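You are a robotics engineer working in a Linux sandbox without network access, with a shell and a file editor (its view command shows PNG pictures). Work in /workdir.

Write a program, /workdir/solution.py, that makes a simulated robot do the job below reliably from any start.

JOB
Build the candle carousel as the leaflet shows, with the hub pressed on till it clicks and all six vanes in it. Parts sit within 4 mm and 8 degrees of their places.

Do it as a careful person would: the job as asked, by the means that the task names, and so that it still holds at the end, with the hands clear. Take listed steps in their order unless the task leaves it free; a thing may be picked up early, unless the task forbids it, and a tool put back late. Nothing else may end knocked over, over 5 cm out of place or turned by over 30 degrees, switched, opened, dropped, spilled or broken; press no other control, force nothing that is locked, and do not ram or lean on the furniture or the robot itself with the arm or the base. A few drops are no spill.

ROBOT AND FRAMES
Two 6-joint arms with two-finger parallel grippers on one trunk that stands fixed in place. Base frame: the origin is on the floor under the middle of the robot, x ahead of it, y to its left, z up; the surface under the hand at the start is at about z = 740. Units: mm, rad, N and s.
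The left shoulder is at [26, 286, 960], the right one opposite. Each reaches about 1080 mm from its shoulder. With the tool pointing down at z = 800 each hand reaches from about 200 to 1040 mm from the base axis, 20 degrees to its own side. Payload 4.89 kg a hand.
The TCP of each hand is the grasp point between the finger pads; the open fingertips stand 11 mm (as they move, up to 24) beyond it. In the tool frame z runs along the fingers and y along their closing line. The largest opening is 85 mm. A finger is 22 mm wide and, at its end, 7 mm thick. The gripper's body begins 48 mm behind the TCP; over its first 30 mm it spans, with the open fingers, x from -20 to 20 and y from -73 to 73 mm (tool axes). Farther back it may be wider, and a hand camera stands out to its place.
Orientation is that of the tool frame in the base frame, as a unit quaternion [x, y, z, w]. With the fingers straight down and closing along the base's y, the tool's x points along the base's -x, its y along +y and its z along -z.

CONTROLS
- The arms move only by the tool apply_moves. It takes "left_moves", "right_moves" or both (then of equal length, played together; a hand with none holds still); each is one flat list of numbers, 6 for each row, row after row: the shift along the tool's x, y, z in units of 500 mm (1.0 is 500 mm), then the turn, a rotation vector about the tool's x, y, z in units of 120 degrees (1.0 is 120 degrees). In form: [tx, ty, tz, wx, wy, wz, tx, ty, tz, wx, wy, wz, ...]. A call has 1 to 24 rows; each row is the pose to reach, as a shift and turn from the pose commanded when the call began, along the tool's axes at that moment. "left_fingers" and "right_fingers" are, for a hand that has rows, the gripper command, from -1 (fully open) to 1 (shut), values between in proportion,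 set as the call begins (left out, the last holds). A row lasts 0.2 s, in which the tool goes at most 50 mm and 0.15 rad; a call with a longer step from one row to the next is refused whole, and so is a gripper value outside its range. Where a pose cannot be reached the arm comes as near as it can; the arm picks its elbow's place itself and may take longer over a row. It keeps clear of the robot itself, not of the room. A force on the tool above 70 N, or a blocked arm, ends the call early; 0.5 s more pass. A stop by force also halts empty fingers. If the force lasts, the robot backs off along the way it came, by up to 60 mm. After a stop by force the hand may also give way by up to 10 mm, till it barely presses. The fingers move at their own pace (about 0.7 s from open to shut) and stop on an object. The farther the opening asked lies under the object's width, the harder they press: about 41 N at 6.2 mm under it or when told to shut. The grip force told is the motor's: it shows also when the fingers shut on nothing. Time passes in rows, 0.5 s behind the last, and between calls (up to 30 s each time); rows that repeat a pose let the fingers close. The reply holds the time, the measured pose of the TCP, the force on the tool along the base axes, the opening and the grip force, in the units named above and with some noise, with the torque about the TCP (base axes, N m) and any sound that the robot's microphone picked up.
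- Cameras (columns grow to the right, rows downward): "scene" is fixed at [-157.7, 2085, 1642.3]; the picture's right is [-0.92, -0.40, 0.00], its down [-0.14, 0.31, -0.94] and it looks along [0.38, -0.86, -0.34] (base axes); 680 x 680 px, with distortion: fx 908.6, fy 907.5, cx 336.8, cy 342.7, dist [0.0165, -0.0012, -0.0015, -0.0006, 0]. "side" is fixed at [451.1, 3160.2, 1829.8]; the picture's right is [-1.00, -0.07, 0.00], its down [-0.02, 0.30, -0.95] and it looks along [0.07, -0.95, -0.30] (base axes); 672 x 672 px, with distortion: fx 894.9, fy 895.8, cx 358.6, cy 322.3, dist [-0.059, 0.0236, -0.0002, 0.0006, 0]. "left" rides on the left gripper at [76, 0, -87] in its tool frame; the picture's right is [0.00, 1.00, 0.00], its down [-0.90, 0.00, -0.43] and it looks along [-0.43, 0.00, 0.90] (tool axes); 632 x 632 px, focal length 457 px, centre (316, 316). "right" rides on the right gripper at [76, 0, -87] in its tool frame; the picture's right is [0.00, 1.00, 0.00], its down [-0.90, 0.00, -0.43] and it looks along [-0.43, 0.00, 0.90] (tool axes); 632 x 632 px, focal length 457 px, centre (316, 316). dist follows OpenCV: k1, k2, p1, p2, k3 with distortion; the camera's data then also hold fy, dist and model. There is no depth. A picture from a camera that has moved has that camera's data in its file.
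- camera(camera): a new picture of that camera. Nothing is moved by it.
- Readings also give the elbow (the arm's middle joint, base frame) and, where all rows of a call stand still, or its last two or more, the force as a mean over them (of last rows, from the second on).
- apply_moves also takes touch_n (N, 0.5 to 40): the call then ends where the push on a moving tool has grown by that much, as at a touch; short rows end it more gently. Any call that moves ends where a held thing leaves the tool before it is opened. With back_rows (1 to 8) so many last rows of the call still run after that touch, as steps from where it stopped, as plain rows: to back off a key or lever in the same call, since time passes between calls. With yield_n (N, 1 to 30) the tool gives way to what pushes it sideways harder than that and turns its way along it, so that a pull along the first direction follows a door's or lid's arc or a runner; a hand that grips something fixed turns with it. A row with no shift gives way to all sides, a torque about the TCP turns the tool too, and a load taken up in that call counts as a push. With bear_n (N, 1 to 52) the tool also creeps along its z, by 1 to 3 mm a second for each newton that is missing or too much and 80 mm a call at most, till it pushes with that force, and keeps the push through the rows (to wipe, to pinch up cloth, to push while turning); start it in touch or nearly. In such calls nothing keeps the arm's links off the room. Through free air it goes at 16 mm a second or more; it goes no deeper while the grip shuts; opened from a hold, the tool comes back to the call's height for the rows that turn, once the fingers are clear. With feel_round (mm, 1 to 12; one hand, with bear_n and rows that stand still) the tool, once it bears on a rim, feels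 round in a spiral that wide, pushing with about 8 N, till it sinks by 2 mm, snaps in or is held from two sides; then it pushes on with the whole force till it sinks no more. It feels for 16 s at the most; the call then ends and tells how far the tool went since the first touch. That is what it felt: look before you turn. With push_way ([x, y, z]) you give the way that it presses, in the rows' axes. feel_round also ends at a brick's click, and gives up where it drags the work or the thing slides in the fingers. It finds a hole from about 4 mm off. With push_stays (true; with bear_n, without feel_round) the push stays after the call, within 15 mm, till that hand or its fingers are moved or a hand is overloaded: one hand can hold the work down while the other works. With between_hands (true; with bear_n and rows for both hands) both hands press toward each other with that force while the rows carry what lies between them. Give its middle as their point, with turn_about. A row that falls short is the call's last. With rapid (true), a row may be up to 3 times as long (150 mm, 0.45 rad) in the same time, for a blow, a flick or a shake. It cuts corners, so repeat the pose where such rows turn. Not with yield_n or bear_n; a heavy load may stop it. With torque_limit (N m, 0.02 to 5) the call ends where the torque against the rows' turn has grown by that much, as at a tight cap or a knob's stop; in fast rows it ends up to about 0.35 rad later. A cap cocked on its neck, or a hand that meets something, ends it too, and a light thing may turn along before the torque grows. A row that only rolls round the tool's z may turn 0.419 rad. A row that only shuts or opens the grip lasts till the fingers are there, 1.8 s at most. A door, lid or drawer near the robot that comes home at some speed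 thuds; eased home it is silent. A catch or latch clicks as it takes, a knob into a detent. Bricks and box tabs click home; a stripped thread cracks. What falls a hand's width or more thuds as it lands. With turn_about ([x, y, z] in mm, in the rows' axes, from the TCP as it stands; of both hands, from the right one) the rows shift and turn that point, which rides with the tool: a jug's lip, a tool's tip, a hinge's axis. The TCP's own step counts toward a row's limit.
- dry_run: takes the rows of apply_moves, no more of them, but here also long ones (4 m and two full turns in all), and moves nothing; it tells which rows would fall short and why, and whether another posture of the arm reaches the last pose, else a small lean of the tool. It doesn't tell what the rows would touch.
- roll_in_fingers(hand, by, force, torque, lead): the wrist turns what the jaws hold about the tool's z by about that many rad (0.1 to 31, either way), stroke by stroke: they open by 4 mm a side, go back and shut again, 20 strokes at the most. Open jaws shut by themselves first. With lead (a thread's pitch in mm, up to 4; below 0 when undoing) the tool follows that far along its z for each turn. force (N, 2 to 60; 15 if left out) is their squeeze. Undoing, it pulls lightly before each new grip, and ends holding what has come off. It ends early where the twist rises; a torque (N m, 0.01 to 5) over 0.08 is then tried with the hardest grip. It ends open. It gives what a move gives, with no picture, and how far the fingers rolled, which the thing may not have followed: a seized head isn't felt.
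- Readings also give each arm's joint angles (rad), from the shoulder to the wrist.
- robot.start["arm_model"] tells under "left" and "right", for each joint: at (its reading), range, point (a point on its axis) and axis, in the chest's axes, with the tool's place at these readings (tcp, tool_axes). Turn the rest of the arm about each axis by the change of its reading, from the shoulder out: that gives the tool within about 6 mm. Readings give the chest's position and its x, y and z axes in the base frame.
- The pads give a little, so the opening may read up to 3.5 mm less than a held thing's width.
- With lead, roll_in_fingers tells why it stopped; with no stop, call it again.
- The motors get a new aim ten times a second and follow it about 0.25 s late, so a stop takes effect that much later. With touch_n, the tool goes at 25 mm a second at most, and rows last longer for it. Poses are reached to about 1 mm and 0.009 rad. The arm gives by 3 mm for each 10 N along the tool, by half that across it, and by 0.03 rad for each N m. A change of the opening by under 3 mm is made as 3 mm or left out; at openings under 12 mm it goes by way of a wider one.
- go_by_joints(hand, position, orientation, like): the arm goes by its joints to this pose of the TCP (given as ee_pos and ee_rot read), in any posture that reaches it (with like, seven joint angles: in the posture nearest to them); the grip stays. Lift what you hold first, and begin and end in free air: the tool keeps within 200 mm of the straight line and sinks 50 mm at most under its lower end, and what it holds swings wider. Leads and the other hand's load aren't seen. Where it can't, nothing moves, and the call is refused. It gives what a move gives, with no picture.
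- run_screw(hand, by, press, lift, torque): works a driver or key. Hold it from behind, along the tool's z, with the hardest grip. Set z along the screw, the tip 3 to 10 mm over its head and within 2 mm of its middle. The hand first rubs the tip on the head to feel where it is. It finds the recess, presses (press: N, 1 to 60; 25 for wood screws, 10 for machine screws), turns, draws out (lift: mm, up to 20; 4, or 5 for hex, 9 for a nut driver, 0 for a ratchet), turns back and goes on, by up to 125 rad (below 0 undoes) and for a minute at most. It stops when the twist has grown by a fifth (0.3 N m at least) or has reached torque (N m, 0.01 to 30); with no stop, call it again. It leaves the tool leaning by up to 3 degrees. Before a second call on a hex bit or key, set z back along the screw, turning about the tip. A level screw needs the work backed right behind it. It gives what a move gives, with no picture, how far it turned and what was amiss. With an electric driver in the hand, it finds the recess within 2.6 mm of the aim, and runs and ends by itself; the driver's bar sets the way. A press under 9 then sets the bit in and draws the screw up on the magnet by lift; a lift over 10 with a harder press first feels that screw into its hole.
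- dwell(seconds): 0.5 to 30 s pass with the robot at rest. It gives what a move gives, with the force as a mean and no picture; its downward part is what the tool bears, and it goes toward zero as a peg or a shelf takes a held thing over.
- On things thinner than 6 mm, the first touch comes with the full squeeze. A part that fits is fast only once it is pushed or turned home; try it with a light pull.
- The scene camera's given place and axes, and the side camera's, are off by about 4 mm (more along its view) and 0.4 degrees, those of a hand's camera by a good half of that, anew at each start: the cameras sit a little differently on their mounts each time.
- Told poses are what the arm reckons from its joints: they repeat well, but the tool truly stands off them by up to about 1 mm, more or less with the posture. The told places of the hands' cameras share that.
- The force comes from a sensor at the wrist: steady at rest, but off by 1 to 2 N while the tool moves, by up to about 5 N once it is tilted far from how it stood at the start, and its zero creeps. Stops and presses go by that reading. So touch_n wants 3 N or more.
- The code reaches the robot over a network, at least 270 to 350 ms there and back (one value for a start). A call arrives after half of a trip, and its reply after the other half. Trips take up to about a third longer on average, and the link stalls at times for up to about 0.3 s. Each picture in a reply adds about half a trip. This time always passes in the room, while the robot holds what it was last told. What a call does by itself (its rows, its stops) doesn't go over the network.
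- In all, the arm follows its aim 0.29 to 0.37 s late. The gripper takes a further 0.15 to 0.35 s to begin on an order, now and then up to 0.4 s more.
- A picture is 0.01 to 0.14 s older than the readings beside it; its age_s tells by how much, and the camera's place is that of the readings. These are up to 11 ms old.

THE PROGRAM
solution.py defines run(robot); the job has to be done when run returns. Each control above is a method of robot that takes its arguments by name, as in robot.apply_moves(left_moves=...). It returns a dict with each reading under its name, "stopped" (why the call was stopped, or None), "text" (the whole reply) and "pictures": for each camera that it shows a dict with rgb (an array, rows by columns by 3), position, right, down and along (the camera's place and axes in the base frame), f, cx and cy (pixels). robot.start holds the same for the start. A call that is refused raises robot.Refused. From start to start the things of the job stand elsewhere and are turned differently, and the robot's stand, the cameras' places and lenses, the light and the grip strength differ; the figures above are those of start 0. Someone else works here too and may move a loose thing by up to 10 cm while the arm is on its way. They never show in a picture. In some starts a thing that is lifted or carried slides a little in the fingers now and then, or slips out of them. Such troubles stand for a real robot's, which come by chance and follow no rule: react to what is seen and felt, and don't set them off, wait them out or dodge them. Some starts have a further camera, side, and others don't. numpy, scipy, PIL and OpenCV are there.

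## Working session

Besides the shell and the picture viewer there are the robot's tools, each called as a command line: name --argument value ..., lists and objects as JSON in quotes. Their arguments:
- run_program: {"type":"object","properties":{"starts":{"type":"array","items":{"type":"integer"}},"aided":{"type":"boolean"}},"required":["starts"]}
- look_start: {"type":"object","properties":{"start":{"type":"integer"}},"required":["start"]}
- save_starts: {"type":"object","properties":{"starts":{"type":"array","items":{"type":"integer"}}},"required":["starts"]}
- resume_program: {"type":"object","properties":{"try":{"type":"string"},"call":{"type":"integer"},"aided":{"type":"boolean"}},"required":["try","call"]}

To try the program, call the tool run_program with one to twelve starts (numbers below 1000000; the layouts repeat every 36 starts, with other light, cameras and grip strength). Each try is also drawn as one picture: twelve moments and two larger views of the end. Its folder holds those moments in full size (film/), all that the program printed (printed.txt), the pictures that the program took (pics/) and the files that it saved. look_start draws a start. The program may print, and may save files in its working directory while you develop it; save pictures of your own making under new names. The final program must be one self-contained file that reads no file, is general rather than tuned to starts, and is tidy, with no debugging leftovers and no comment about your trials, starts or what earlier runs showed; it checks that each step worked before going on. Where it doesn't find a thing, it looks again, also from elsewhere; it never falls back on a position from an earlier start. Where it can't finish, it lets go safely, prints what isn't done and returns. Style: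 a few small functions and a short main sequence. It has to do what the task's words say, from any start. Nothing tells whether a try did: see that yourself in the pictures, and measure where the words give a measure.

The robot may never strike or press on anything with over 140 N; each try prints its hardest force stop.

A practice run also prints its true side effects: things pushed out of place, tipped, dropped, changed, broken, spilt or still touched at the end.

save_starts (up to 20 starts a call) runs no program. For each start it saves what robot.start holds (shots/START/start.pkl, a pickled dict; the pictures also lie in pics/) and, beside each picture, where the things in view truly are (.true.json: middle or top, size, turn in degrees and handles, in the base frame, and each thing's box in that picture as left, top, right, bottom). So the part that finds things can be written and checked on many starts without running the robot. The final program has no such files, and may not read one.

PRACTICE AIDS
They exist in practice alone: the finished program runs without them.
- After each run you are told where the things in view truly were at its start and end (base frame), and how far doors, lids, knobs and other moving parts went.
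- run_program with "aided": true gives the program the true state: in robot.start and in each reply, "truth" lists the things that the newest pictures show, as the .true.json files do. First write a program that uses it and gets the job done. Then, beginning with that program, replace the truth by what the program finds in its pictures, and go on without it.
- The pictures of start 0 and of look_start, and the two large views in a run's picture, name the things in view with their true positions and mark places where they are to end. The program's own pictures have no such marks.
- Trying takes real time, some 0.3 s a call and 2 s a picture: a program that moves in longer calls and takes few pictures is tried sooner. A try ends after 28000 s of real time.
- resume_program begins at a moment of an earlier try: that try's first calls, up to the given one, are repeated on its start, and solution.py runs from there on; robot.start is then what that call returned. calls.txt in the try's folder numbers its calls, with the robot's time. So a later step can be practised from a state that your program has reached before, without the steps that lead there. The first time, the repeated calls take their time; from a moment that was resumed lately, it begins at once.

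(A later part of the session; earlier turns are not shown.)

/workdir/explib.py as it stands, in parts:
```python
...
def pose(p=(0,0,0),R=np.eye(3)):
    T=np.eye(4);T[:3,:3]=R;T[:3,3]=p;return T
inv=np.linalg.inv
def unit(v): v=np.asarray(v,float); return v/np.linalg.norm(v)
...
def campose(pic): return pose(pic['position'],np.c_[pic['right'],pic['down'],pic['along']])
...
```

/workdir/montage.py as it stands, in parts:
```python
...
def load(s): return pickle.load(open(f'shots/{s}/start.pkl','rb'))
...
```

run_program --starts '[0]' --aided true

```text
start 0: the program ran to its end; ended at 256 s after 137 calls; force stops 0; side effects: none; picture: runs/005_start0/film.png
truly, at the start (base frame, mm): carousel base middle [753.0, 7.0, 762.0], turned -106.0 degrees; carousel turntable middle [553.0, -218.0, 820.0], turned -154.0 degrees; wooden tree middle [582.0, -64.0, 772.0], turned -87.0 degrees; wooden tree middle [737.0, -420.0, 772.0], turned 161.0 degrees; wooden snowman middle [882.0, -416.0, 772.0], turned -96.0 degrees; turned post middle [899.0, -189.0, 819.0], turned -117.0 degrees; red candle middle [849.0, -163.0, 780.0], turned -117.0 degrees; turned post middle [873.0, -238.0, 819.0], turned -117.0 degrees; red candle middle [824.0, -212.0, 780.0], turned -117.0 degrees; turned post middle [848.0, -287.0, 819.0], turned -117.0 degrees; red candle middle [799.0, -261.0, 780.0], turned -117.0 degrees; turned post middle [823.0, -335.0, 819.0], turned -117.0 degrees; red candle middle [773.0, -310.0, 780.0], turned -117.0 degrees; cross yoke middle [776.0, 308.0, 746.0], turned -58.0 degrees; fan vane middle [527.0, 515.0, 751.0], turned -104.0 degrees; fan vane middle [618.0, 360.0, 765.0], turned 1.0 degrees
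truly, at the end (base frame, mm): carousel base middle [753.0, 7.0, 762.0], turned -106.0 degrees; carousel turntable middle [553.0, -218.0, 820.0], turned -154.0 degrees; wooden tree middle [582.0, -64.0, 772.0], turned -87.0 degrees; wooden tree middle [737.0, -420.0, 772.0], turned 161.0 degrees; wooden snowman middle [882.0, -416.0, 772.0], turned -96.0 degrees; turned post middle [899.0, -189.0, 819.0], turned -117.0 degrees; red candle middle [849.0, -163.0, 780.0], turned -117.0 degrees; turned post middle [873.0, -238.0, 819.0], turned -117.0 degrees; red candle middle [824.0, -212.0, 780.0], turned -117.0 degrees; turned post middle [848.0, -287.0, 819.0], turned -117.0 degrees; red candle middle [799.0, -261.0, 780.0], turned -117.0 degrees; turned post middle [823.0, -335.0, 819.0], turned -117.0 degrees; red candle middle [773.0, -310.0, 780.0], turned -117.0 degrees; cross yoke middle [776.0, 308.0, 746.0], turned -58.0 degrees; fan vane middle [527.0, 515.0, 751.0], turned -104.0 degrees; fan vane middle [618.0, 360.0, 765.0], turned 1.0 degrees
NO IK right [805.22739665   6.53796789 972.01449585]
baseR 1 [734.   7. 939.] [-0.18  0.16  0.22]
baseR 2 [744. -10. 939.] [0.51 0.01 0.02]
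baseR 3 [756.   3. 940.] [-0.21 -0.03 -0.71]
baseR 4 [758.  -2. 940.] [-0.6   0.33  0.92]
baseR 5 [735. -42. 932.] [ 0.9  -0.48 -0.11]
baseR 6 [691. -29. 903.] [ 0.49  0.59 -0.48]
NO IK left [804.80651701   6.1416032  971.44466346]
baseL 1 [734.   6. 939.] [0.56 0.16 0.22]
baseL 2 [743.  23. 939.] [-0.27  0.03 -0.18]
baseL 3 [755.  12. 940.] [ 0.33 -0.01  0.27]
baseL 4 [759.  15. 940.] [ 0.48  0.56 -0.02]
baseL 5 [736.  56. 931.] [ 0.01  0.32 -0.44]
baseL 6 [691.  42. 902.] [0.91 0.23 0.21]
baseL 7 [657.  62. 870.] [-0.38  0.19 -0.05]
yoke 0 [828. 307. 876.] [-0.31  0.46 -1.44]
yoke 1 [754. 307. 857.] [0.01 0.16 0.42]
yoke 2 [768. 329. 857.] [-0.16  0.03 -0.48]
vrack 0 [642. 279. 956.] [-0.01  0.26 -0.64]
vrack 1 [568. 279. 867.] [ 0.01 -0.64  0.12]
vrack 2 [582. 301. 867.] [-0.46  0.03  0.42]
vrack 3 [583. 259. 867.] [0.32 0.36 0.12]
hub 0 [832. 499. 996.] [-0.41 -0.34 -1.14]
hub 1 [832. 499. 846.] [ 0.39  0.56 -0.54]
hub 2 [739. 499. 852.] [ 0.68 -0.54  0.62]
hub 3 [759. 535. 852.] [-0.27  0.29 -0.48]
vane 0 [579. 514. 826.] [-1.51  0.36 -0.14]
vane 1 [502. 514. 839.] [ 0.26 -0.04  0.58]
vane 2 [522. 540. 839.] [-0.07  0.17 -0.22]
vane 3 [523. 490. 839.] [-0.36  0.32  0.08]
NO IK right [ 882.32519297 -274.12241553  997.01449585]
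rack 1 [ 759. -211.  941.] [-0.63 -0.35 -0.04]
rack 2 [ 737. -200.  896.] [0.61 0.07 0.06]
rack 3 [ 781. -317.  941.] [-0.52 -0.08 -0.04]
tree 0 [ 719. -420.  855.] [-0.14  0.56 -0.18]
tree 1 [ 689. -420.  842.] [ 0.2  -0.44  0.32]
snow 0 [ 872. -415.  856.] [-0.22 -0.06  0.18]
snow 1 [ 852. -427.  851.] [ 0.14 -0.05 -0.34]
turn 0 [ 622. -210. 1017.] [0.67 0.36 0.09]
turn 1 [ 545. -279.  969.] [0.3  0.08 0.13]
turn 2 [ 468. -210.  954.] [ 0.03 -0.04 -0.29]
turn 3 [ 544. -360.  904.] [ 0.08 -0.42  0.33]
85 85.1
60 60.3
40 40.0
20 20.0
0 0.0
85 85.1
60 60.3
40 40.3
20 20.4
0 0.0
0 0.0
85 85.1
```

```bash
cd /workdir; cat runs/005_start0/printed.txt | cut -c1-200
```

```text
NO IK right [805.22739665   6.53796789 972.01449585]
baseR 1 [734.   7. 939.] [-0.18  0.16  0.22]
baseR 2 [744. -10. 939.] [0.51 0.01 0.02]
baseR 3 [756.   3. 940.] [-0.21 -0.03 -0.71]
baseR 4 [758.  -2. 940.] [-0.6   0.33  0.92]
baseR 5 [735. -42. 932.] [ 0.9  -0.48 -0.11]
baseR 6 [691. -29. 903.] [ 0.49  0.59 -0.48]
NO IK left [804.80651701   6.1416032  971.44466346]
baseL 1 [734.   6. 939.] [0.56 0.16 0.22]
baseL 2 [743.  23. 939.] [-0.27  0.03 -0.18]
baseL 3 [755.  12. 940.] [ 0.33 -0.01  0.27]
baseL 4 [759.  15. 940.] [ 0.48  0.56 -0.02]
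baseL 5 [736.  56. 931.] [ 0.01  0.32 -0.44]
baseL 6 [691.  42. 902.] [0.91 0.23 0.21]
baseL 7 [657.  62. 870.] [-0.38  0.19 -0.05]
yoke 0 [828. 307. 876.] [-0.31  0.46 -1.44]
yoke 1 [754. 307. 857.] [0.01 0.16 0.42]
yoke 2 [768. 329. 857.] [-0.16  0.03 -0.48]
vrack 0 [642. 279. 956.] [-0.01  0.26 -0.64]
vrack 1 [568. 279. 867.] [ 0.01 -0.64  0.12]
vrack 2 [582. 301. 867.] [-0.46  0.03  0.42]
vrack 3 [583. 259. 867.] [0.32 0.36 0.12]
hub 0 [832. 499. 996.] [-0.41 -0.34 -1.14]
hub 1 [832. 499. 846.] [ 0.39  0.56 -0.54]
hub 2 [739. 499. 852.] [ 0.68 -0.54  0.62]
hub 3 [759. 535. 852.] [-0.27  0.29 -0.48]
vane 0 [579. 514. 826.] [-1.51  0.36 -0.14]
vane 1 [502. 514. 839.] [ 0.26 -0.04  0.58]
vane 2 [522. 540. 839.] [-0.07  0.17 -0.22]
vane 3 [523. 490. 839.] [-0.36  0.32  0.08]
NO IK right [ 882.32519297 -274.12241553  997.01449585]
rack 1 [ 759. -211.  941.] [-0.63 -0.35 -0.04]
rack 2 [ 737. -200.  896.] [0.61 0.07 0.06]
rack 3 [ 781. -317.  941.] [-0.52 -0.08 -0.04]
tree 0 [ 719. -420.  855.] [-0.14  0.56 -0.18]
tree 1 [ 689. -420.  842.] [ 0.2  -0.44  0.32]
snow 0 [ 872. -415.  856.] [-0.22 -0.06  0.18]
snow 1 [ 852. -427.  851.] [ 0.14 -0.05 -0.34]
turn 0 [ 622. -210. 1017.] [0.67 0.36 0.09]
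turn 1 [ 545. -279.  969.] [0.3  0.08 0.13]
turn 2 [ 468. -210.  954.] [ 0.03 -0.04 -0.29]
turn 3 [ 544. -360.  904.] [ 0.08 -0.42  0.33]
85 85.1
60 60.3
40 40.0
20 20.0
0 0.0
85 85.1
60 60.3
40 40.3
20 20.4
0 0.0
0 0.0
85 85.1
```

```bash
cd /workdir/runs/005_start0; ls -l --time-style=full-iso -tr *.pkl film.png printed.txt calls.txt solution.py | awk '{print substr($7,1,10),$9}' | paste - - - - ; cat calls.txt | awk '{printf "%s:%s%s ",$1,$2,substr($4,1,1)}'
```

```text
00:00:00.0 film.png	00:00:00.0 calls.txt	08:56:53.9 solution.py	08:57:15.9 baseR1.pkl
08:57:24.8 baseR2.pkl	08:57:34.3 baseR3.pkl	08:57:52.6 baseR4.pkl	08:58:02.0 baseR5.pkl
08:58:19.1 baseR6.pkl	08:58:46.2 baseL1.pkl	08:58:56.4 baseL2.pkl	08:59:05.6 baseL3.pkl
08:59:25.1 baseL4.pkl	08:59:35.1 baseL5.pkl	08:59:53.0 baseL6.pkl	08:59:59.6 baseL7.pkl
09:00:16.7 yoke0.pkl	09:00:25.6 yoke1.pkl	09:00:36.1 yoke2.pkl	09:00:50.3 vrack0.pkl
09:00:58.3 vrack1.pkl	09:01:07.7 vrack2.pkl	09:01:25.0 vrack3.pkl	09:01:40.2 hub0.pkl
09:01:46.0 hub1.pkl	09:01:53.7 hub2.pkl	09:02:04.0 hub3.pkl	09:02:19.2 vane0.pkl
09:02:27.2 vane1.pkl	09:02:36.6 vane2.pkl	09:02:53.4 vane3.pkl	09:03:12.6 rack1.pkl
09:03:18.0 rack2.pkl	09:03:28.1 rack3.pkl	09:03:43.4 tree0.pkl	09:03:49.4 tree1.pkl
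09:04:04.9 snow0.pkl	09:04:12.5 snow1.pkl	09:04:29.0 turn0.pkl	09:04:39.4 turn1.pkl
09:04:48.9 turn2.pkl	09:05:01.5 turn3.pkl	09:05:29.0 self85.pkl	09:05:38.5 self60.pkl
09:05:49.2 self40.pkl	09:05:58.0 self20.pkl	09:06:07.3 self0.pkl	09:06:37.2 hand85.pkl
09:06:47.2 hand60.pkl	09:06:57.1 hand40.pkl	09:07:05.8 hand20.pkl	09:07:17.1 hand0.pkl
09:07:38.8 handside0.pkl	09:07:50.5 printed.txt	09:07:50.5 handside85.pkl	
1:2.7a 2:4.7a 3:7.0a 4:7.4c 5:10.5a 6:10.9c 7:14.0a 8:14.3c 9:19.5a 10:21.7a 11:22.0c 12:25.0a 13:25.3c 14:30.5a 15:31.7a 16:32.0c 17:34.9a 18:37.9a 19:42.3a 20:42.7c 21:45.8a 22:46.1c 23:49.2a 24:49.5c 25:54.7a 26:56.9a 27:57.2c 28:60.1a 29:60.5c 30:65.7a 31:66.8a 32:67.2c 33:69.1a 34:69.5c 35:73.0a 36:75.8a 37:76.1c 38:78.8a 39:79.1c 40:82.6a 41:82.9c 42:86.5a 43:88.2a 44:88.5c 45:91.1a 46:91.5c 47:95.0a 48:95.3c 49:100.6a 50:102.0a 51:102.3c 52:105.8a 53:108.4a 54:108.8c 55:110.9a 56:111.2c 57:114.0a 58:114.2c 59:117.6a 60:118.0c 61:121.3a 62:123.7a 63:124.0c 64:126.7a 65:127.0c 66:130.8a 67:131.1c 68:136.3a 69:139.1a 70:139.4c 71:143.3a 72:146.5a 73:146.8c 74:148.7a 75:149.1c 76:153.3a 77:153.6c 78:156.8a 79:159.7a 80:160.0c 81:162.0a 82:162.3c 83:165.6a 84:168.2a 85:168.5c 86:170.9a 87:171.2c 88:175.0a 89:177.1a 90:177.5c 91:181.2a 92:181.5c 93:185.2a 94:185.6c 95:190.7a 96:191.0c 97:195.6a 98:199.1a 99:200.5a 100:201.9a 101:202.2c 102:204.2a 103:205.6a 104:205.9c 105:207.8a 106:209.2a 107:209.6c 108:211.5a 109:212.9a 110:213.2c 111:215.1a 112:216.5a 113:216.8c 114:220.8a 115:225.3a 116:227.7a 117:229.1a 118:229.4c 119:231.5a 120:232.8a 121:233.2c 122:235.2a 123:236.5a 124:236.8c 125:238.8a 126:240.2a 127:240.5c 128:242.7a 129:244.1a 130:244.4c 131:248.3a 132:249.7a 133:251.1a 134:251.4c 135:253.7a 136:255.1a 137:255.5c 
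```

```bash
cd /workdir; cat > mont.py <<'E'
import sys,pickle,cv2,numpy as np
def pic(path):
    r=pickle.load(open(path,'rb')); return list(r['pictures'].values())[0]
def mont(ims,out,cols=3,names=None):
    ims=[np.ascontiguousarray(i[:,:,::-1]) for i in ims]
    if names:
        for i,n in zip(ims,names): cv2.putText(i,str(n),(4,16),0,0.55,(0,255,255),1)
    while len(ims)%cols: ims.append(np.zeros_like(ims[0]))
    cv2.imwrite(out,np.vstack([np.hstack(ims[i:i+cols]) for i in range(0,len(ims),cols)]))
if __name__=='__main__':
    mont([pic(f'{sys.argv[1]}/{n}.pkl')['rgb'] for n in sys.argv[2:]],'v/m.png',names=sys.argv[2:])
E
python3 mont.py runs/005_start0 baseR1 baseL7 yoke0 hub1 hub2 vrack2 rack2 turn1 turn3
```

```text
(no output)
```

View /workdir/v/m.png

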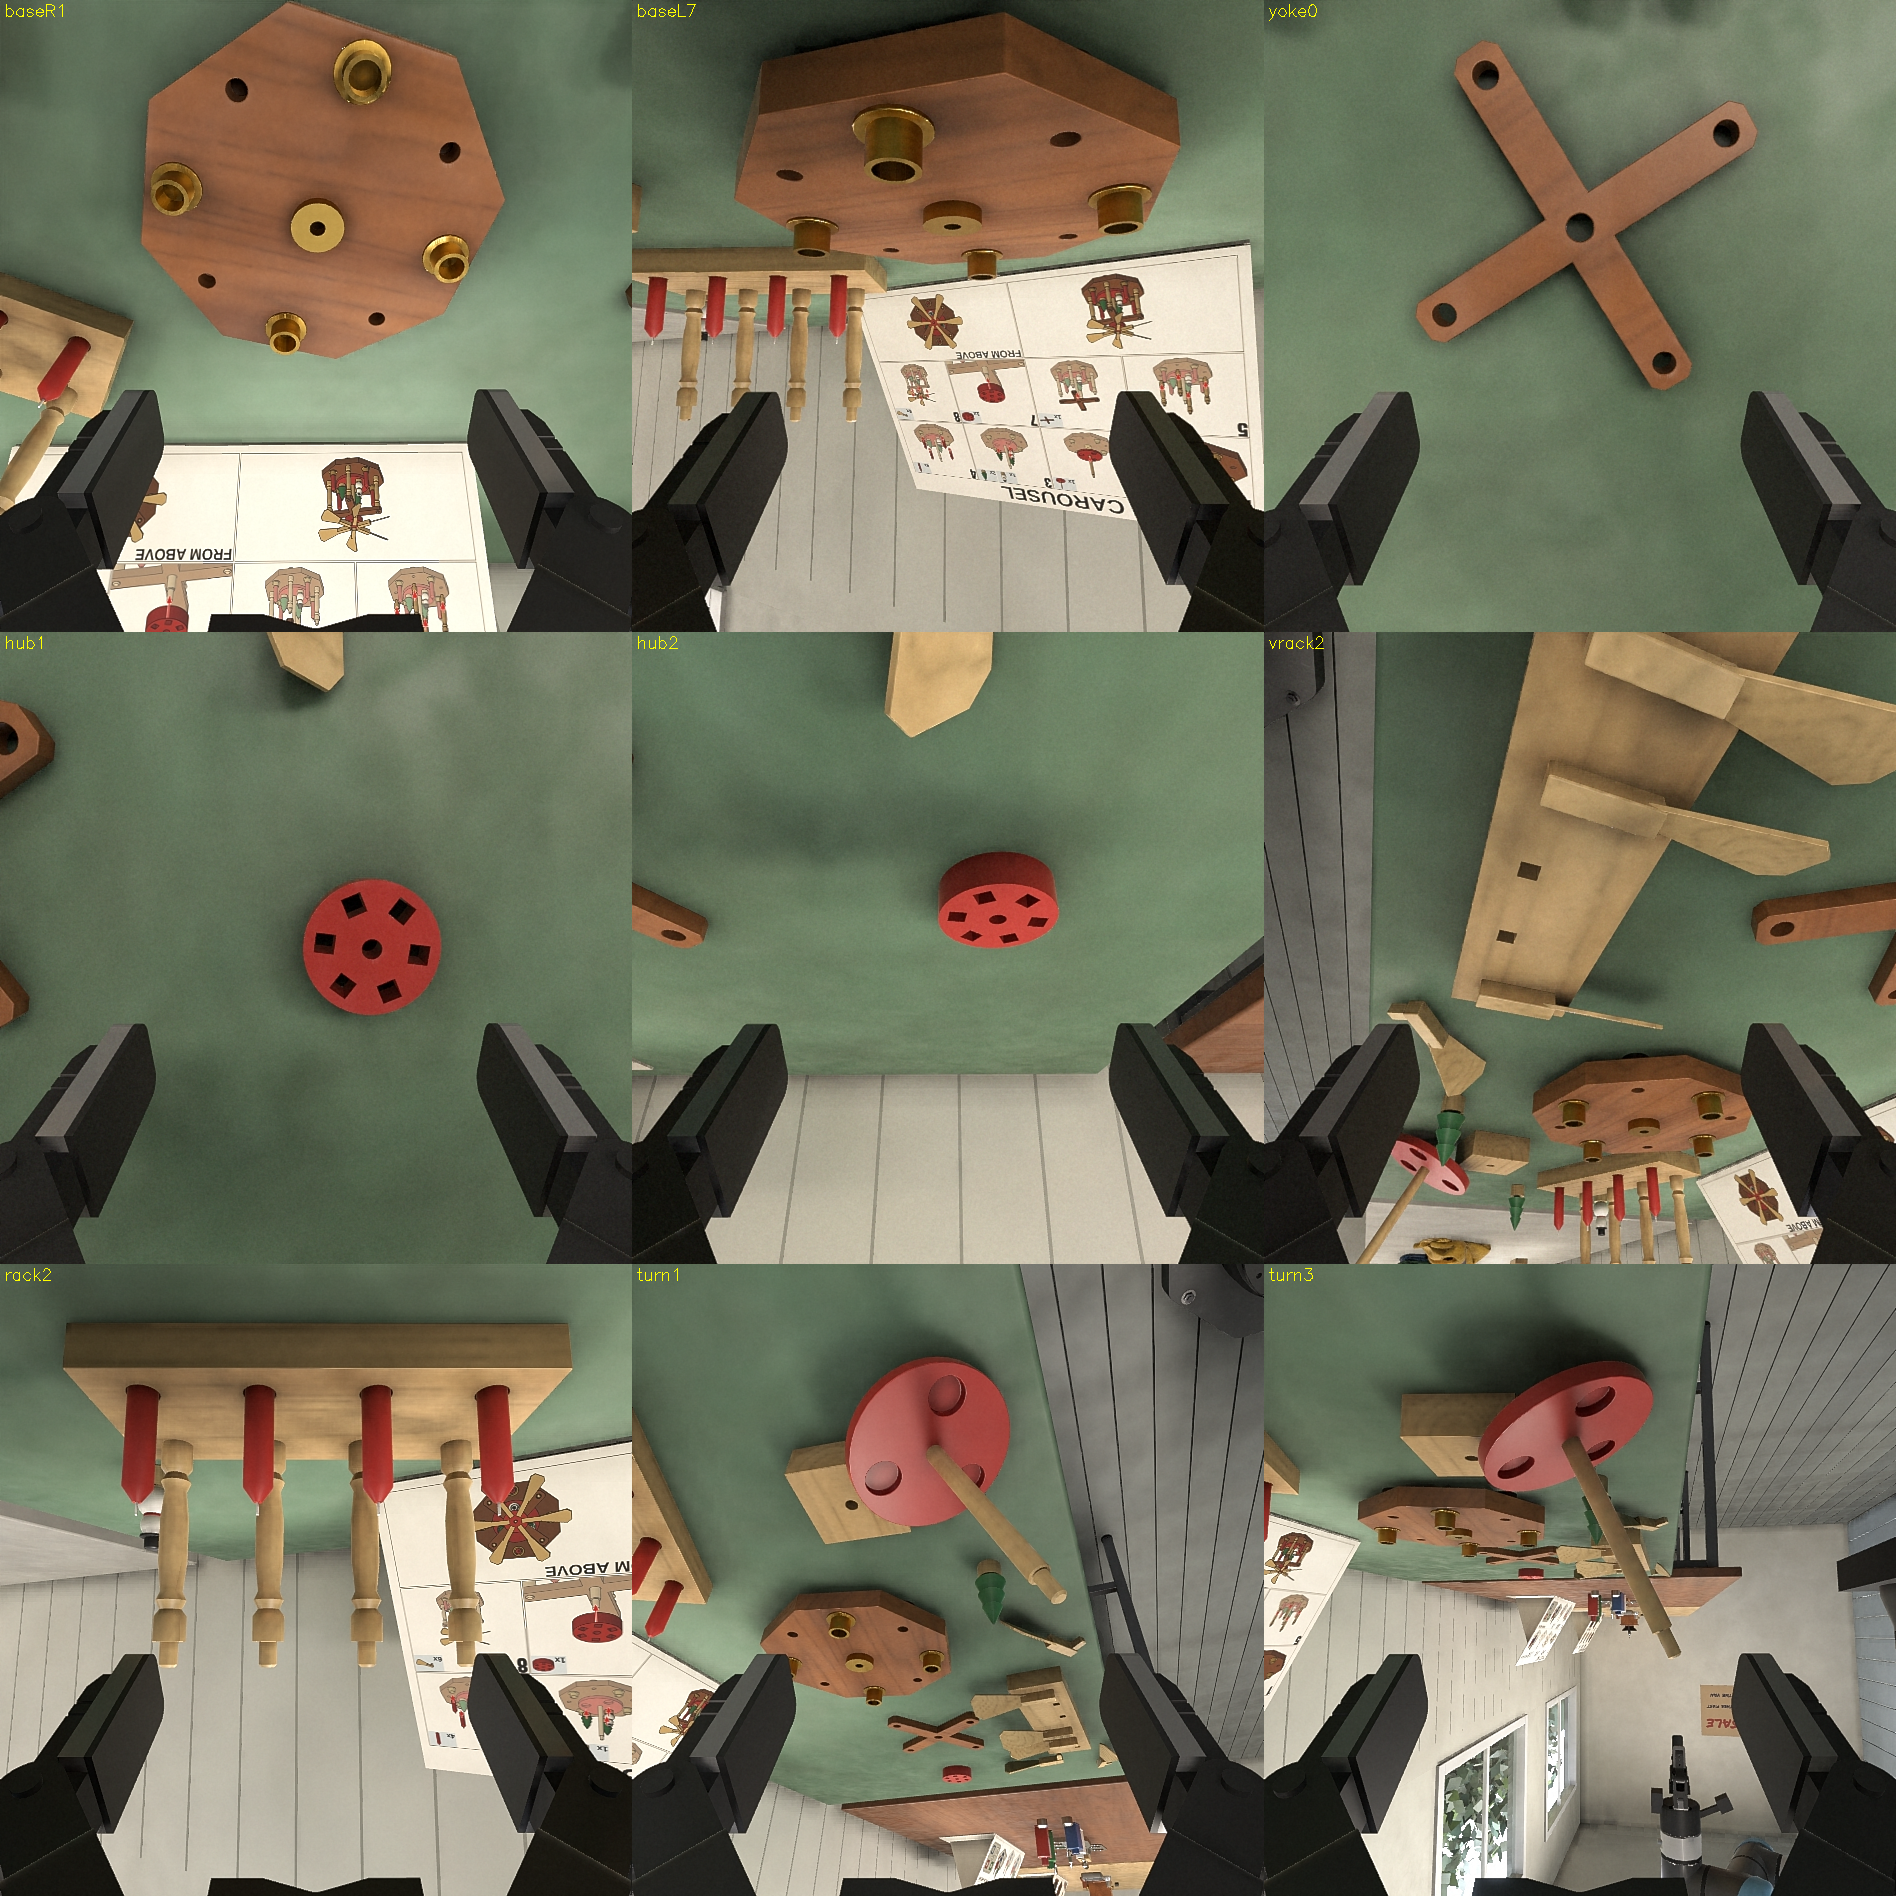

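```bash
cd /workdir; python3 mont.py runs/005_start0 vane0 vane2 tree1 snow1 self20 self0 hand85 hand20 handside0
```

```text
(no output)
```

View /workdir/v/m.png

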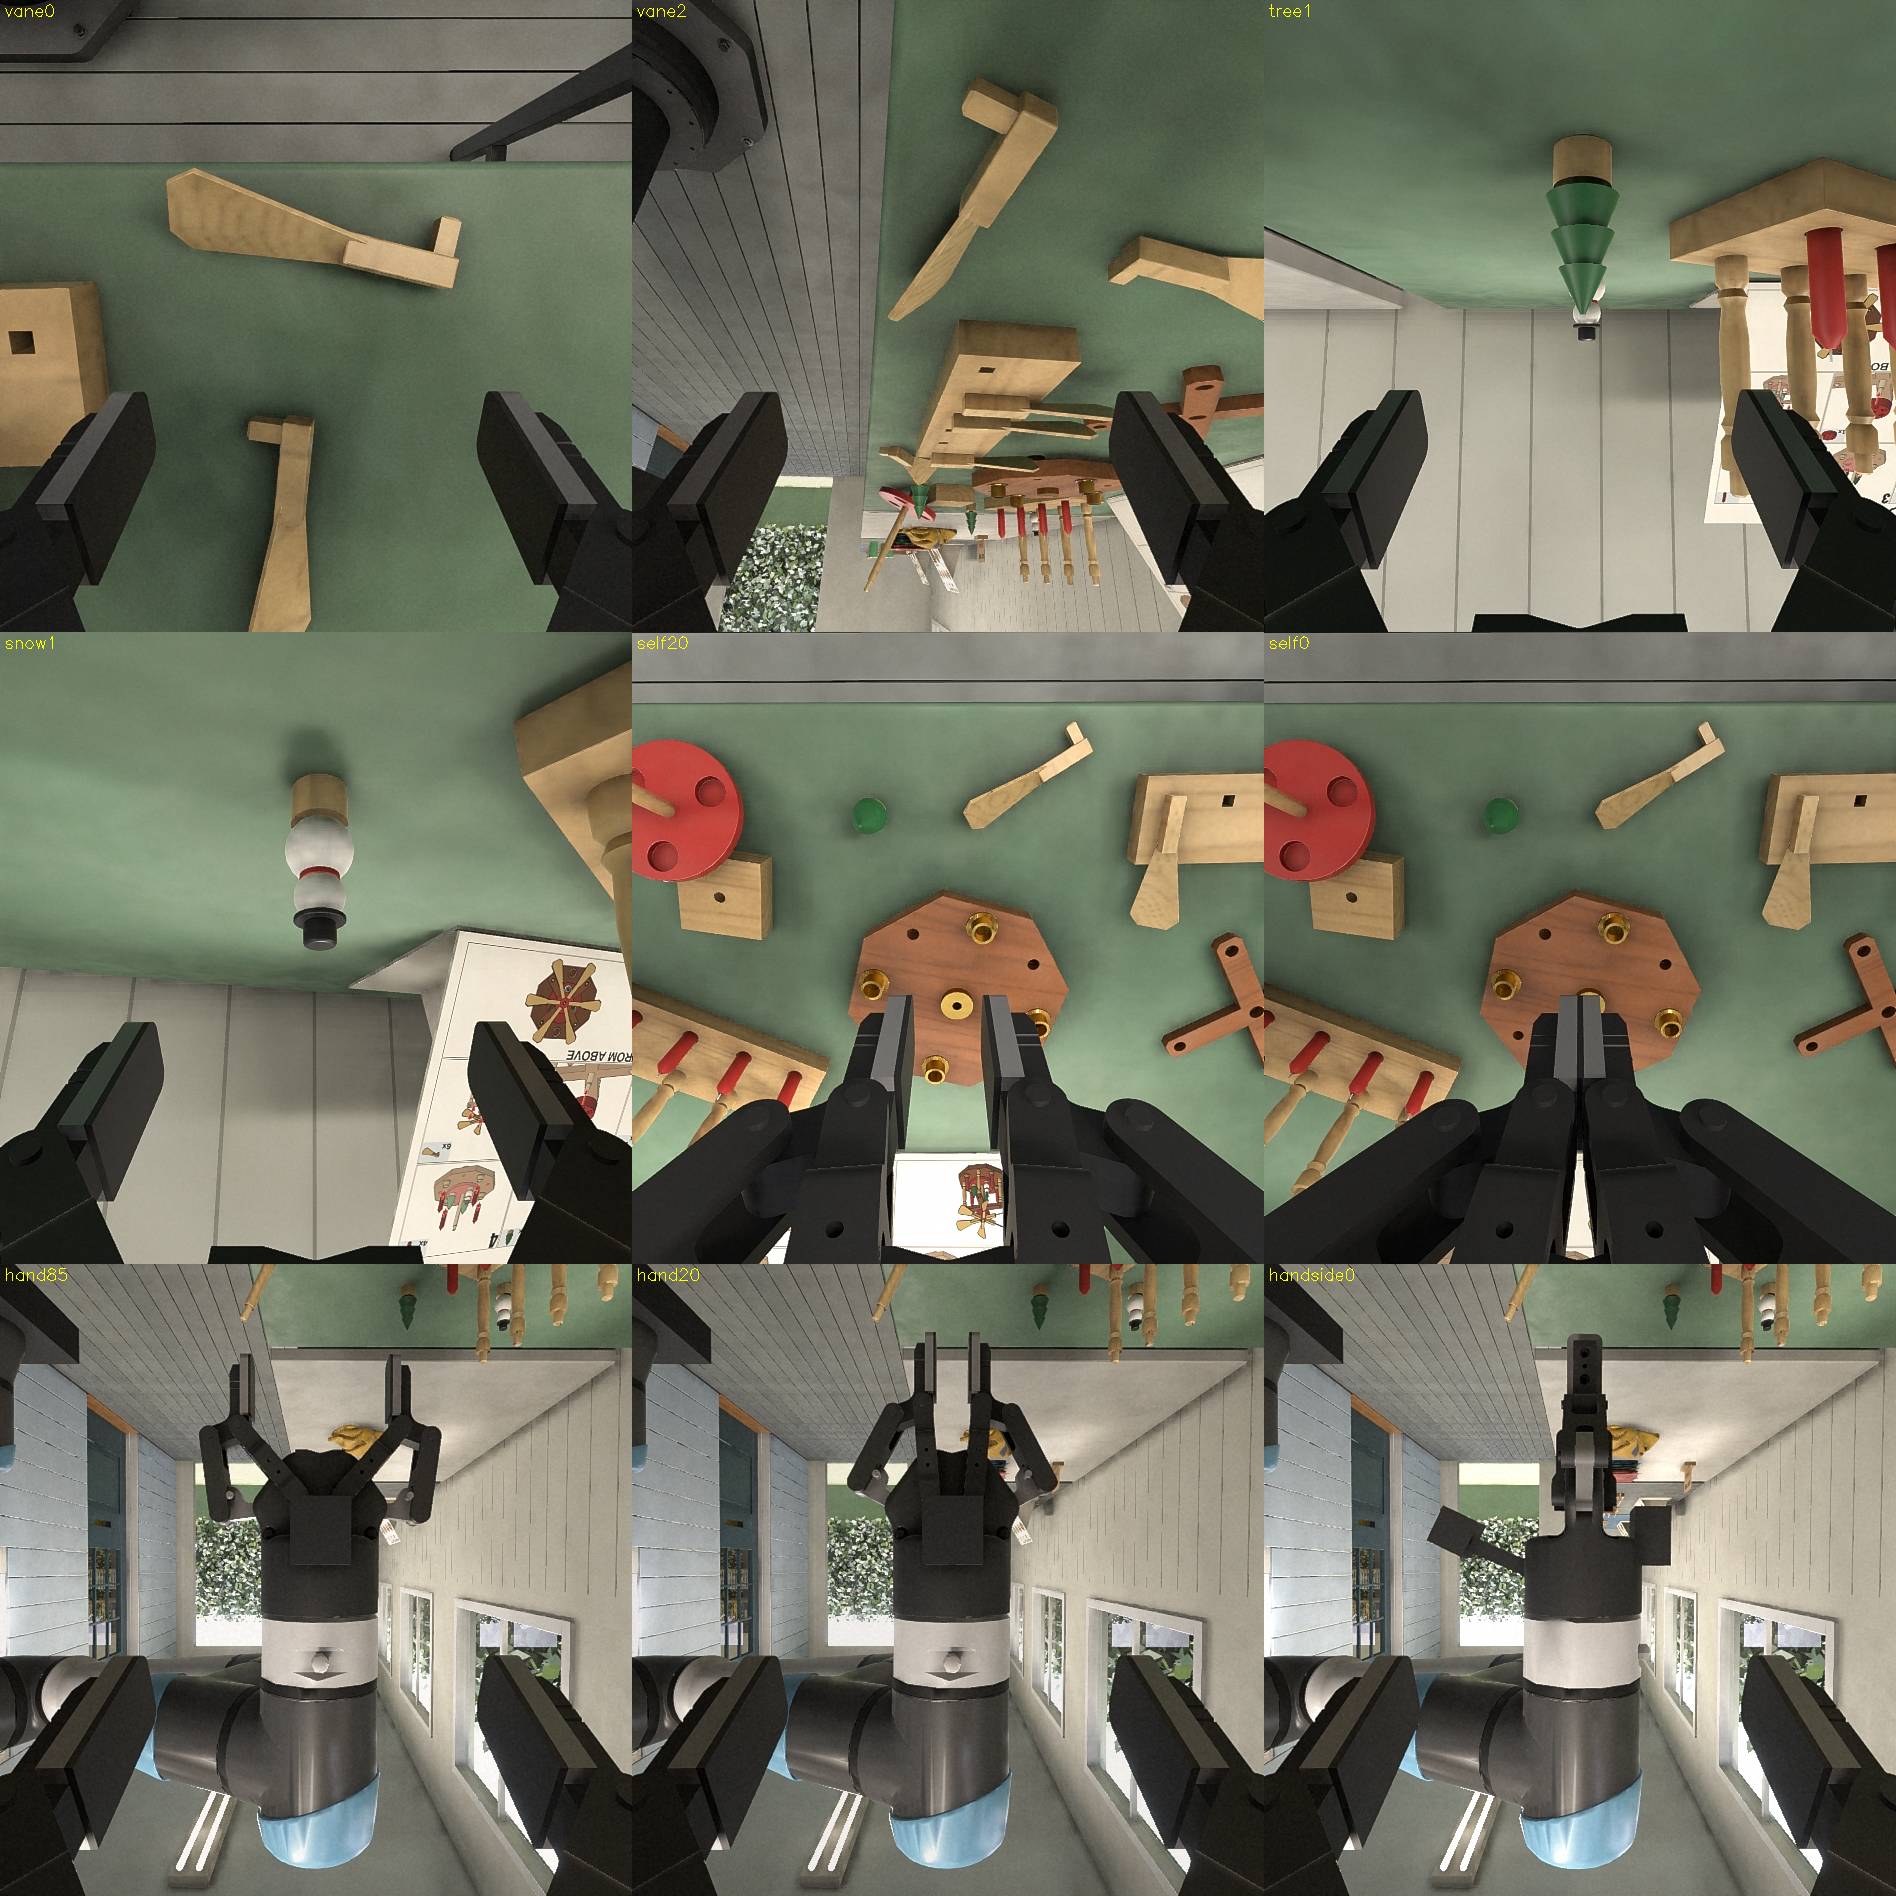

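```bash
cd /workdir
cat > calib0.py <<'E'
from explib import *
from mont import pic
import cv2
from scipy.optimize import least_squares
D='runs/005_start0/'
def proj(C,p,P):
    c=(np.atleast_2d(P)-C[:3,3])@C[:3,:3]; return c[:,:2]/c[:,2:]*p['f']+[p['cx']-.5,p['cy']-.5]
def circle(c,r,n=48):
    a=np.arange(n)*2*np.pi/n; return np.c_[c[0]+r*np.cos(a),c[1]+r*np.sin(a),np.full(n,c[2])]
def hole(p,c,r):
    C=campose(p);g=p['rgb'].astype(np.float32)[:,:,0]
    u=proj(C,p,c)[0]
    if not(25<u[0]<607 and 25<u[1]<385): return None
    x0,y0=int(u[0])-24,int(u[1])-24;w=g[y0:y0+49,x0:x0+49]
    m=(w<0.55*np.median(w)).astype(np.uint8);n,l,st,ce=cv2.connectedComponentsWithStats(m)
    if n<2: return None
    k=1+np.argmin([np.hypot(*(ce[i]-24))+(100 if st[i,4]<20 else 0) for i in range(1,n)])
    u=ce[k]+[x0,y0]
    # refine on radial gradient
    sh=proj(C,p,circle(c,r))-proj(C,p,c)
    for it in range(3):
        s=np.linspace(0.6,1.4,41);pts=u+sh[:,None]*s[None,:,None]
        v=cv2.remap(cv2.GaussianBlur(g,(0,0),0.7),pts[...,0].astype(np.float32),pts[...,1].astype(np.float32),cv2.INTER_CUBIC)
        k=np.argmax(np.gradient(v,axis=1),1);e=pts[np.arange(48),k]
        f=least_squares(lambda x:((e-x[:2]-sh*x[2])*sh).sum(1)/np.linalg.norm(sh,axis=1),[*u,1],loss='soft_l1',f_scale=0.3);u=f.x[:2]
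    return u,f.x[2]*r,np.median(np.abs(f.fun))
def feats(x):
    bx,by,yaw,R,z,z2=x
    return [np.array([bx+R*np.cos(np.radians(yaw+45+90*k)),by+R*np.sin(np.radians(yaw+45+90*k)),z]) for k in range(4)]+[np.array([bx,by,z2])]
x0=[753,7,-106,80,770,777]
obs=[]
for s,ids in (('R',range(1,7)),('L',range(1,7))):
    for i in ids:
        p=pic(D+f'base{s}{i}.pkl')
        for k,c in enumerate(feats(x0)):
            h=hole(p,c,5.3 if k<4 else 4.3)
            if h and h[2]<0.3: obs.append((s,i,p,k,h[0]));print(s,i,k,np.round(h[1:],2),(h[0]-proj(campose(p),p,c)[0]).round(1),end=' | ')
def delta(d): return pose(d[:3],Rot.from_rotvec(np.array(d[3:])/1000).as_matrix())
def res(x):
    F=feats(x[:6]);r=[]
    for s,i,p,k,u in obs:
        d=x[6:12] if s=='R' else x[12:18]
        r+=list(proj(campose(p)@delta(d),p,F[k]+(x[18:21] if s=='L' else 0))[0]-u)
    return np.r_[r,x[6:18]/np.array([3,3,3,5,5,5]*2)*0.3,x[18:21]*.3]
f=least_squares(res,np.r_[x0,np.zeros(15)],loss='soft_l1',f_scale=0.5)
print();print(f.x[:6].round(2),f.x[6:12].round(2),f.x[12:18].round(2),f.x[18:].round(2));print(np.round(f.fun[:len(obs)*2],1))
np.save('cal005.npy',f.x)
for n in ['baseR1','baseR2','baseR4','baseL1','baseL4','yoke0','turn0','self85','self20']:
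    r=pickle.load(open(D+n+'.pkl','rb'));s=list(r['pictures'])[0];l=r['last']
    M=inv(pose(l[s+'_ee_pos'],Rot.from_quat(l[s+'_ee_rot']).as_matrix()))@campose(r['pictures'][s]);print(n,M[:3,3].round(2),M[:3,2].round(4),M[:3,0].round(4))
E
python3 calib0.py
```

```text
R 1 0 [5.31 0.17] [3.7 0.5] | R 1 1 [5.32 0.17] [ 0.9 -1.8] | R 1 2 [5.33 0.17] [-2.2  0.7] | R 1 3 [5.28 0.24] [1.6 4.7] | R 1 4 [4.27 0.16] [1.1 1.3] | R 2 0 [5.34 0.23] [4.6 5.9] | R 2 1 [5.29 0.15] [3.9 0.5] | R 2 2 [5.31 0.21] [ 0.2 -0.3] | R 2 3 [5.33 0.16] [-1.5  5.3] | R 2 4 [4.26 0.15] [1.7 3.2] | R 3 0 [5.27 0.24] [-0.9 10.3] | R 3 1 [5.26 0.23] [4.3 6.2] | R 3 2 [5.27 0.16] [1.8 1.4] | R 3 3 [5.32 0.22] [-2.5  3.3] | R 3 4 [4.22 0.16] [0.7 5.5] | R 4 0 [5.32 0.19] [ 0.  -1.4] | R 4 1 [5.33 0.2 ] [-4.1 -0.6] | R 4 2 [5.35 0.14] [-3.3  4.6] | R 4 3 [5.33 0.21] [1.5 2.5] | R 4 4 [4.24 0.17] [-1.6  1.6] | R 5 0 [5.34 0.11] [-3.8 -0.1] | R 5 1 [5.39 0.19] [-5.9  4.5] | R 5 2 [5.36 0.2 ] [-1.5  6.4] | R 5 3 [5.26 0.21] [0.1 1.7] | R 5 4 [4.25 0.16] [-2.7  3.1] | R 6 0 [5.23 0.14] [6.1 1.8] | R 6 1 [5.16 0.2 ] [ 3.1 -1.1] | R 6 2 [5.33 0.19] [-0.2 -0.6] | R 6 3 [5.24 0.14] [1.3 5.1] | R 6 4 [4.17 0.12] [2.5 2.2] | L 1 0 [5.36 0.23] [1.6 0.8] | L 1 1 [5.36 0.27] [ 2.5 -0.6] | L 1 2 [5.45 0.18] [ 1.4 -2.2] | L 1 3 [5.47 0.17] [-0.4 -0.3] | L 1 4 [4.32 0.16] [1.2 0.6] | L 2 0 [5.35 0.14] [ 2.3 -0.3] | L 2 1 [5.47 0.23] [ 2.3 -2.6] | L 2 2 [5.47 0.15] [-0.4 -2.6] | L 2 3 [5.46 0.12] [0.6 0.2] | L 2 4 [4.39 0.27] [ 1.3 -0.2] | L 3 0 [5.42 0.16] [ 1.4 -1.9] | L 3 1 [5.48 0.19] [-0.9 -3.2] | L 3 2 [5.5  0.19] [-1.4 -0.4] | L 3 3 [5.36 0.19] [ 0.9 -0.1] | L 3 4 [4.4  0.17] [-0.  -0.5] | L 4 0 [5.44 0.24] [-0.7  1.3] | L 4 1 [5.41 0.17] [1.4 1. ] | L 4 2 [5.45 0.2 ] [ 1.6 -0.9] | L 4 3 [5.53 0.19] [-0.5 -1.4]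 | L 4 4 [4.33 0.17] [0.5 0.8] | L 5 0 [5.45 0.19] [-1.6  1.2] | L 5 1 [5.47 0.18] [-0.2  2.9] | L 5 2 [5.36 0.25] [1.5 1.6] | L 5 3 [5.4  0.15] [ 0.7 -0.1] | L 5 4 [4.3  0.17] [0.  1.4] | L 6 0 [5.34 0.14] [ 1.6 -0.6] | L 6 1 [5.33 0.24] [ 2.9 -2.3] | L 6 2 [5.5  0.23] [ 1.4 -5.2] | L 6 3 [5.46 0.18] [-0.6 -1.5] | L 6 4 [4.26 0.22] [1.3 0.2] | 
[ 751.88    7.76 -105.4    79.59  768.03  776.21] [-0.61 -2.35 -2.85 -2.85  2.85  0.96] [-0.3  -1.22  3.83 -0.56  0.24  0.18] [ 1.23 -0.33  0.42]
[-0.1 -0.1 -0.  -0.1 -0.1 -0.   0.  -0.1 -0.   0.1  0.2  0.1  0.1  0.2
  0.1  0.2  0.5  0.3  0.4  0.2  0.  -0.1 -0.1  0.   0.1  0.  -0.1 -0.2
  0.  -0.   0.  -0.3  0.  -0.2  0.1 -0.1 -0.  -0.3  0.2 -0.3 -0.  -0.1
 -0.2  0.2  0.2  0.2  0.4  0.   0.1  0.1 -0.8  0.1 -0.4  0.2 -0.1  0.1
 -0.2 -0.1 -0.4  0.1 -0.2  0.1 -0.1  0.   0.  -0.1 -0.1 -0.1 -0.  -0.1
 -0.2 -0.2 -0.3 -0.1 -0.3 -0.1 -0.2 -0.1 -0.3 -0.1  0.2  0.   0.3 -0.
  0.2  0.1  0.1  0.1  0.2  0.1  0.2  0.4  0.1  0.4  0.2  0.5  0.2  0.4
  0.1  0.4 -0.1 -0.2  0.  -0.  -0.  -0.2 -0.3 -0.3 -0.  -0.1  0.1 -0.2
  0.1  0.1 -0.1  0.2  0.1 -0.2 -0.  -0.3]
baseR1 [ 75.87   0.27 -86.64] [-4.299e-01  1.000e-04  9.028e-01] [4.e-04 1.e+00 0.e+00]
baseR2 [ 75.46   0.44 -86.96] [-0.429   0.001   0.9033] [-6.0e-04  1.0e+00 -1.4e-03]
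baseR4 [ 7.610e+01 -1.000e-02 -8.696e+01] [-0.4316 -0.0014  0.902 ] [0.0018 1.     0.0024]
baseL1 [ 75.23   1.19 -87.56] [-0.4298 -0.0015  0.9029] [0.0011 1.     0.0021]
baseL4 [ 74.82   0.28 -87.52] [-4.284e-01 -2.000e-04  9.036e-01] [5.0000e-04 1.0001e+00 4.0000e-04]
yoke0 [ 75.6    0.77 -87.58] [-4.298e-01 -7.000e-04  9.029e-01] [0.0013 1.     0.0013]
turn0 [ 75.77   0.47 -87.14] [-4.285e-01  6.000e-04  9.035e-01] [ 4.e-04  1.e+00 -7.e-04]
self85 [ 76.13   0.45 -87.35] [-4.300e-01  2.000e-04  9.028e-01] [ 1.e-04  1.e+00 -3.e-04]
self20 [ 76.13   0.45 -87.35] [-4.299e-01  3.000e-04  9.028e-01] [ 1.e-04  1.e+00 -3.e-04]
```

```bash
cd /workdir; cat >> calib0.py <<'E'
print('-----')
EE={}
for s in 'RL':
  for i in range(1,7):
    r=pickle.load(open(D+f'base{s}{i}.pkl','rb'));n=list(r['pictures'])[0];l=r['last']
    C=campose(r['pictures'][n]);M0=pose([76,0,-87],np.array([[0,-0.9026,-0.4304],[1,0,0],[0,-0.4304,0.9026]]))
    T=C@inv(M0);print(s,i,(T[:3,3]-l[n+'_ee_pos']).round(2),(Rot.from_matrix(T[:3,:3]@Rot.from_quat(l[n+'_ee_rot']).as_matrix().T).as_rotvec()*1000).round(1),l[n+'_ee_pos'])
    T[:3,3]=l[n+'_ee_pos'];EE[s,i]=T@M0
def res2(x,mode):
    F=feats(x[:6]);r=[]
    for s,i,p,k,u in obs:
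        d=x[6:12] if s=='R' else x[12:18]
        r+=list(proj((EE[s,i] if mode else campose(p))@delta(d),p,F[k]+(x[18:21] if s=='L' else 0))[0]-u)
    return np.r_[r,x[6:18]/np.array([3,3,3,5,5,5]*2)*0.3,x[18:21]*.3]
for mode in (0,1):
    f=least_squares(res2,np.r_[x0,np.zeros(15)],args=(mode,));print(mode,np.std(f.fun[:len(obs)*2]),f.x.round(2))
E
python3 calib0.py | sed -n '/-----/,$p'
```

```text
-----
R 1 [ 0.15  0.3  -0.37] [-0.1  0.5  0.3] [733.8, 6.7, 939.6]
R 2 [-0.23  0.63 -0.08] [-0.6  2.1 -0.4] [744.4, -9.7, 939.4]
R 3 [-0.53  0.79  0.22] [-1.1  0.2 -0.1] [755.5, 3.2, 939.7]
R 4 [-0.07 -0.06  0.06] [-2.4  1.4  1.7] [756.9, -1.4, 941.1]
R 5 [-0.8   0.37  0.27] [-1.7  1.1  1.7] [735.6, -42.4, 931.9]
R 6 [-0.38  0.59  0.51] [-1.   0.5  1.4] [691.9, -28.5, 902.6]
L 1 [0.6  1.08 0.63] [-2.3  0.7  0.7] [734.4, 6.3, 938.9]
L 2 [0.61 0.39 0.89] [-1.7  0.6  1.9] [742.4, 23.2, 938.5]
L 3 [0.15 0.39 0.55] [-0.6  0.5  0.6] [755.0, 11.6, 940.0]
L 4 [0.26 0.98 0.37] [-2.2  0.8  0.5] [759.0, 15.4, 939.5]
L 5 [-0.21  0.78  0.53] [-0.9  0.7  1.3] [736.1, 56.3, 931.0]
L 6 [0.25 0.4  0.68] [-0.9  0.1 -0.3] [691.8, 42.1, 902.6]
0 0.20338286309402942 [ 7.5188e+02  7.7700e+00 -1.0536e+02  7.9740e+01  7.6803e+02  7.7623e+02
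 -6.6000e-01 -2.1500e+00 -3.3700e+00 -2.5000e+00  3.1400e+00  4.1000e-01
 -3.7000e-01 -1.1300e+00  3.3700e+00 -5.9000e-01  6.1000e-01 -3.8000e-01
  1.2200e+00 -3.4000e-01  4.0000e-01]
1 0.2560696624242459 [ 7.5232e+02  7.3400e+00 -1.0530e+02  8.0670e+01  7.6770e+02  7.7598e+02
 -4.3000e-01 -1.4400e+00 -6.0100e+00 -2.8000e+00  2.2700e+00 -9.1000e-01
 -1.0500e+00 -5.0000e-01  6.3000e-01 -1.4400e+00  3.8100e+00 -1.7000e-01
  6.0000e-01 -5.3000e-01  9.0000e-02]
```

```bash
cd /workdir; cat > rect.py <<'E'
from explib import *
from mont import pic
import cv2
CAL=np.load('cal005.npy')
def delta(d): return pose(d[:3],Rot.from_rotvec(np.array(d[3:])/1000).as_matrix())
def cam(name,D='runs/005_start0/'):
    r=pickle.load(open(D+name+'.pkl','rb'));s=list(r['pictures'])[0];p=r['pictures'][s]
    C=campose(p)@delta(CAL[6:12] if s=='right' else CAL[12:18])
    if s=='left': C[:3,3]-=CAL[18:21]
    return C,p
def proj(C,p,P):
    c=(P-C[:3,3])@C[:3,:3]; return c[...,:2]/c[...,2:]*p['f']+[p['cx']-.5,p['cy']-.5]
def rect(name,o,ex,ey,xr,yr,s=6,grid=10,C=None,p=None):
    if C is None: C,p=cam(name)
    X,Y=np.meshgrid(np.arange(xr[0]*s,xr[1]*s)/s,np.arange(yr[1]*s,yr[0]*s,-1)/s)
    u=proj(C,p,np.array(o)+X[...,None]*np.array(ex)+Y[...,None]*np.array(ey)).astype(np.float32)
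    im=cv2.remap(p['rgb'],u[...,0],u[...,1],cv2.INTER_CUBIC);ov=im.copy()
    for x in range(int(np.ceil(xr[0]/grid))*grid,xr[1],grid):
        k=int((x-xr[0])*s);ov[:,k]=(0,255,255);cv2.putText(im,str(x),(k+2,12),0,0.4,(255,255,0));cv2.putText(ov,str(x),(k+2,12),0,0.4,(255,255,0))
    for y in range(int(np.ceil(yr[0]/grid))*grid,yr[1],grid):
        k=min(int((yr[1]-y)*s),im.shape[0]-1);ov[k]=(0,255,255);cv2.putText(im,str(y),(0,k-2),0,0.4,(255,255,0));cv2.putText(ov,str(y),(0,k-2),0,0.4,(255,255,0))
    return cv2.addWeighted(im,.6,ov,.4,0)
def side(name,c,xr,yr,**kw):
    C,p=cam(name);d=np.array(c,float)-C[:3,3];d[2]=0;d=unit(d)
    return rect(name,c,np.cross(d,Z),Z,xr,yr,**kw)
def save(ims,out='v/m.png'):
    h=max(i.shape[0] for i in ims)
    cv2.imwrite(out,np.hstack([np.pad(i,((h-i.shape[0],0),(0,6),(0,0))) for i in ims])[:,:,::-1])
if __name__=='__main__':
    save([side('rack2',[848,-287,740],(-16,16),(0,160),s=8),side('rack2',[799,-261,740],(-14,14),(0,90),s=8),side('tree1',[737,-420,740],(-20,20),(-10,75),s=12,grid=5),side('snow1',[882,-416,740],(-20,20),(-10,75),s=12,grid=5)])
E
python3 rect.py
```

```text
(no output)
```

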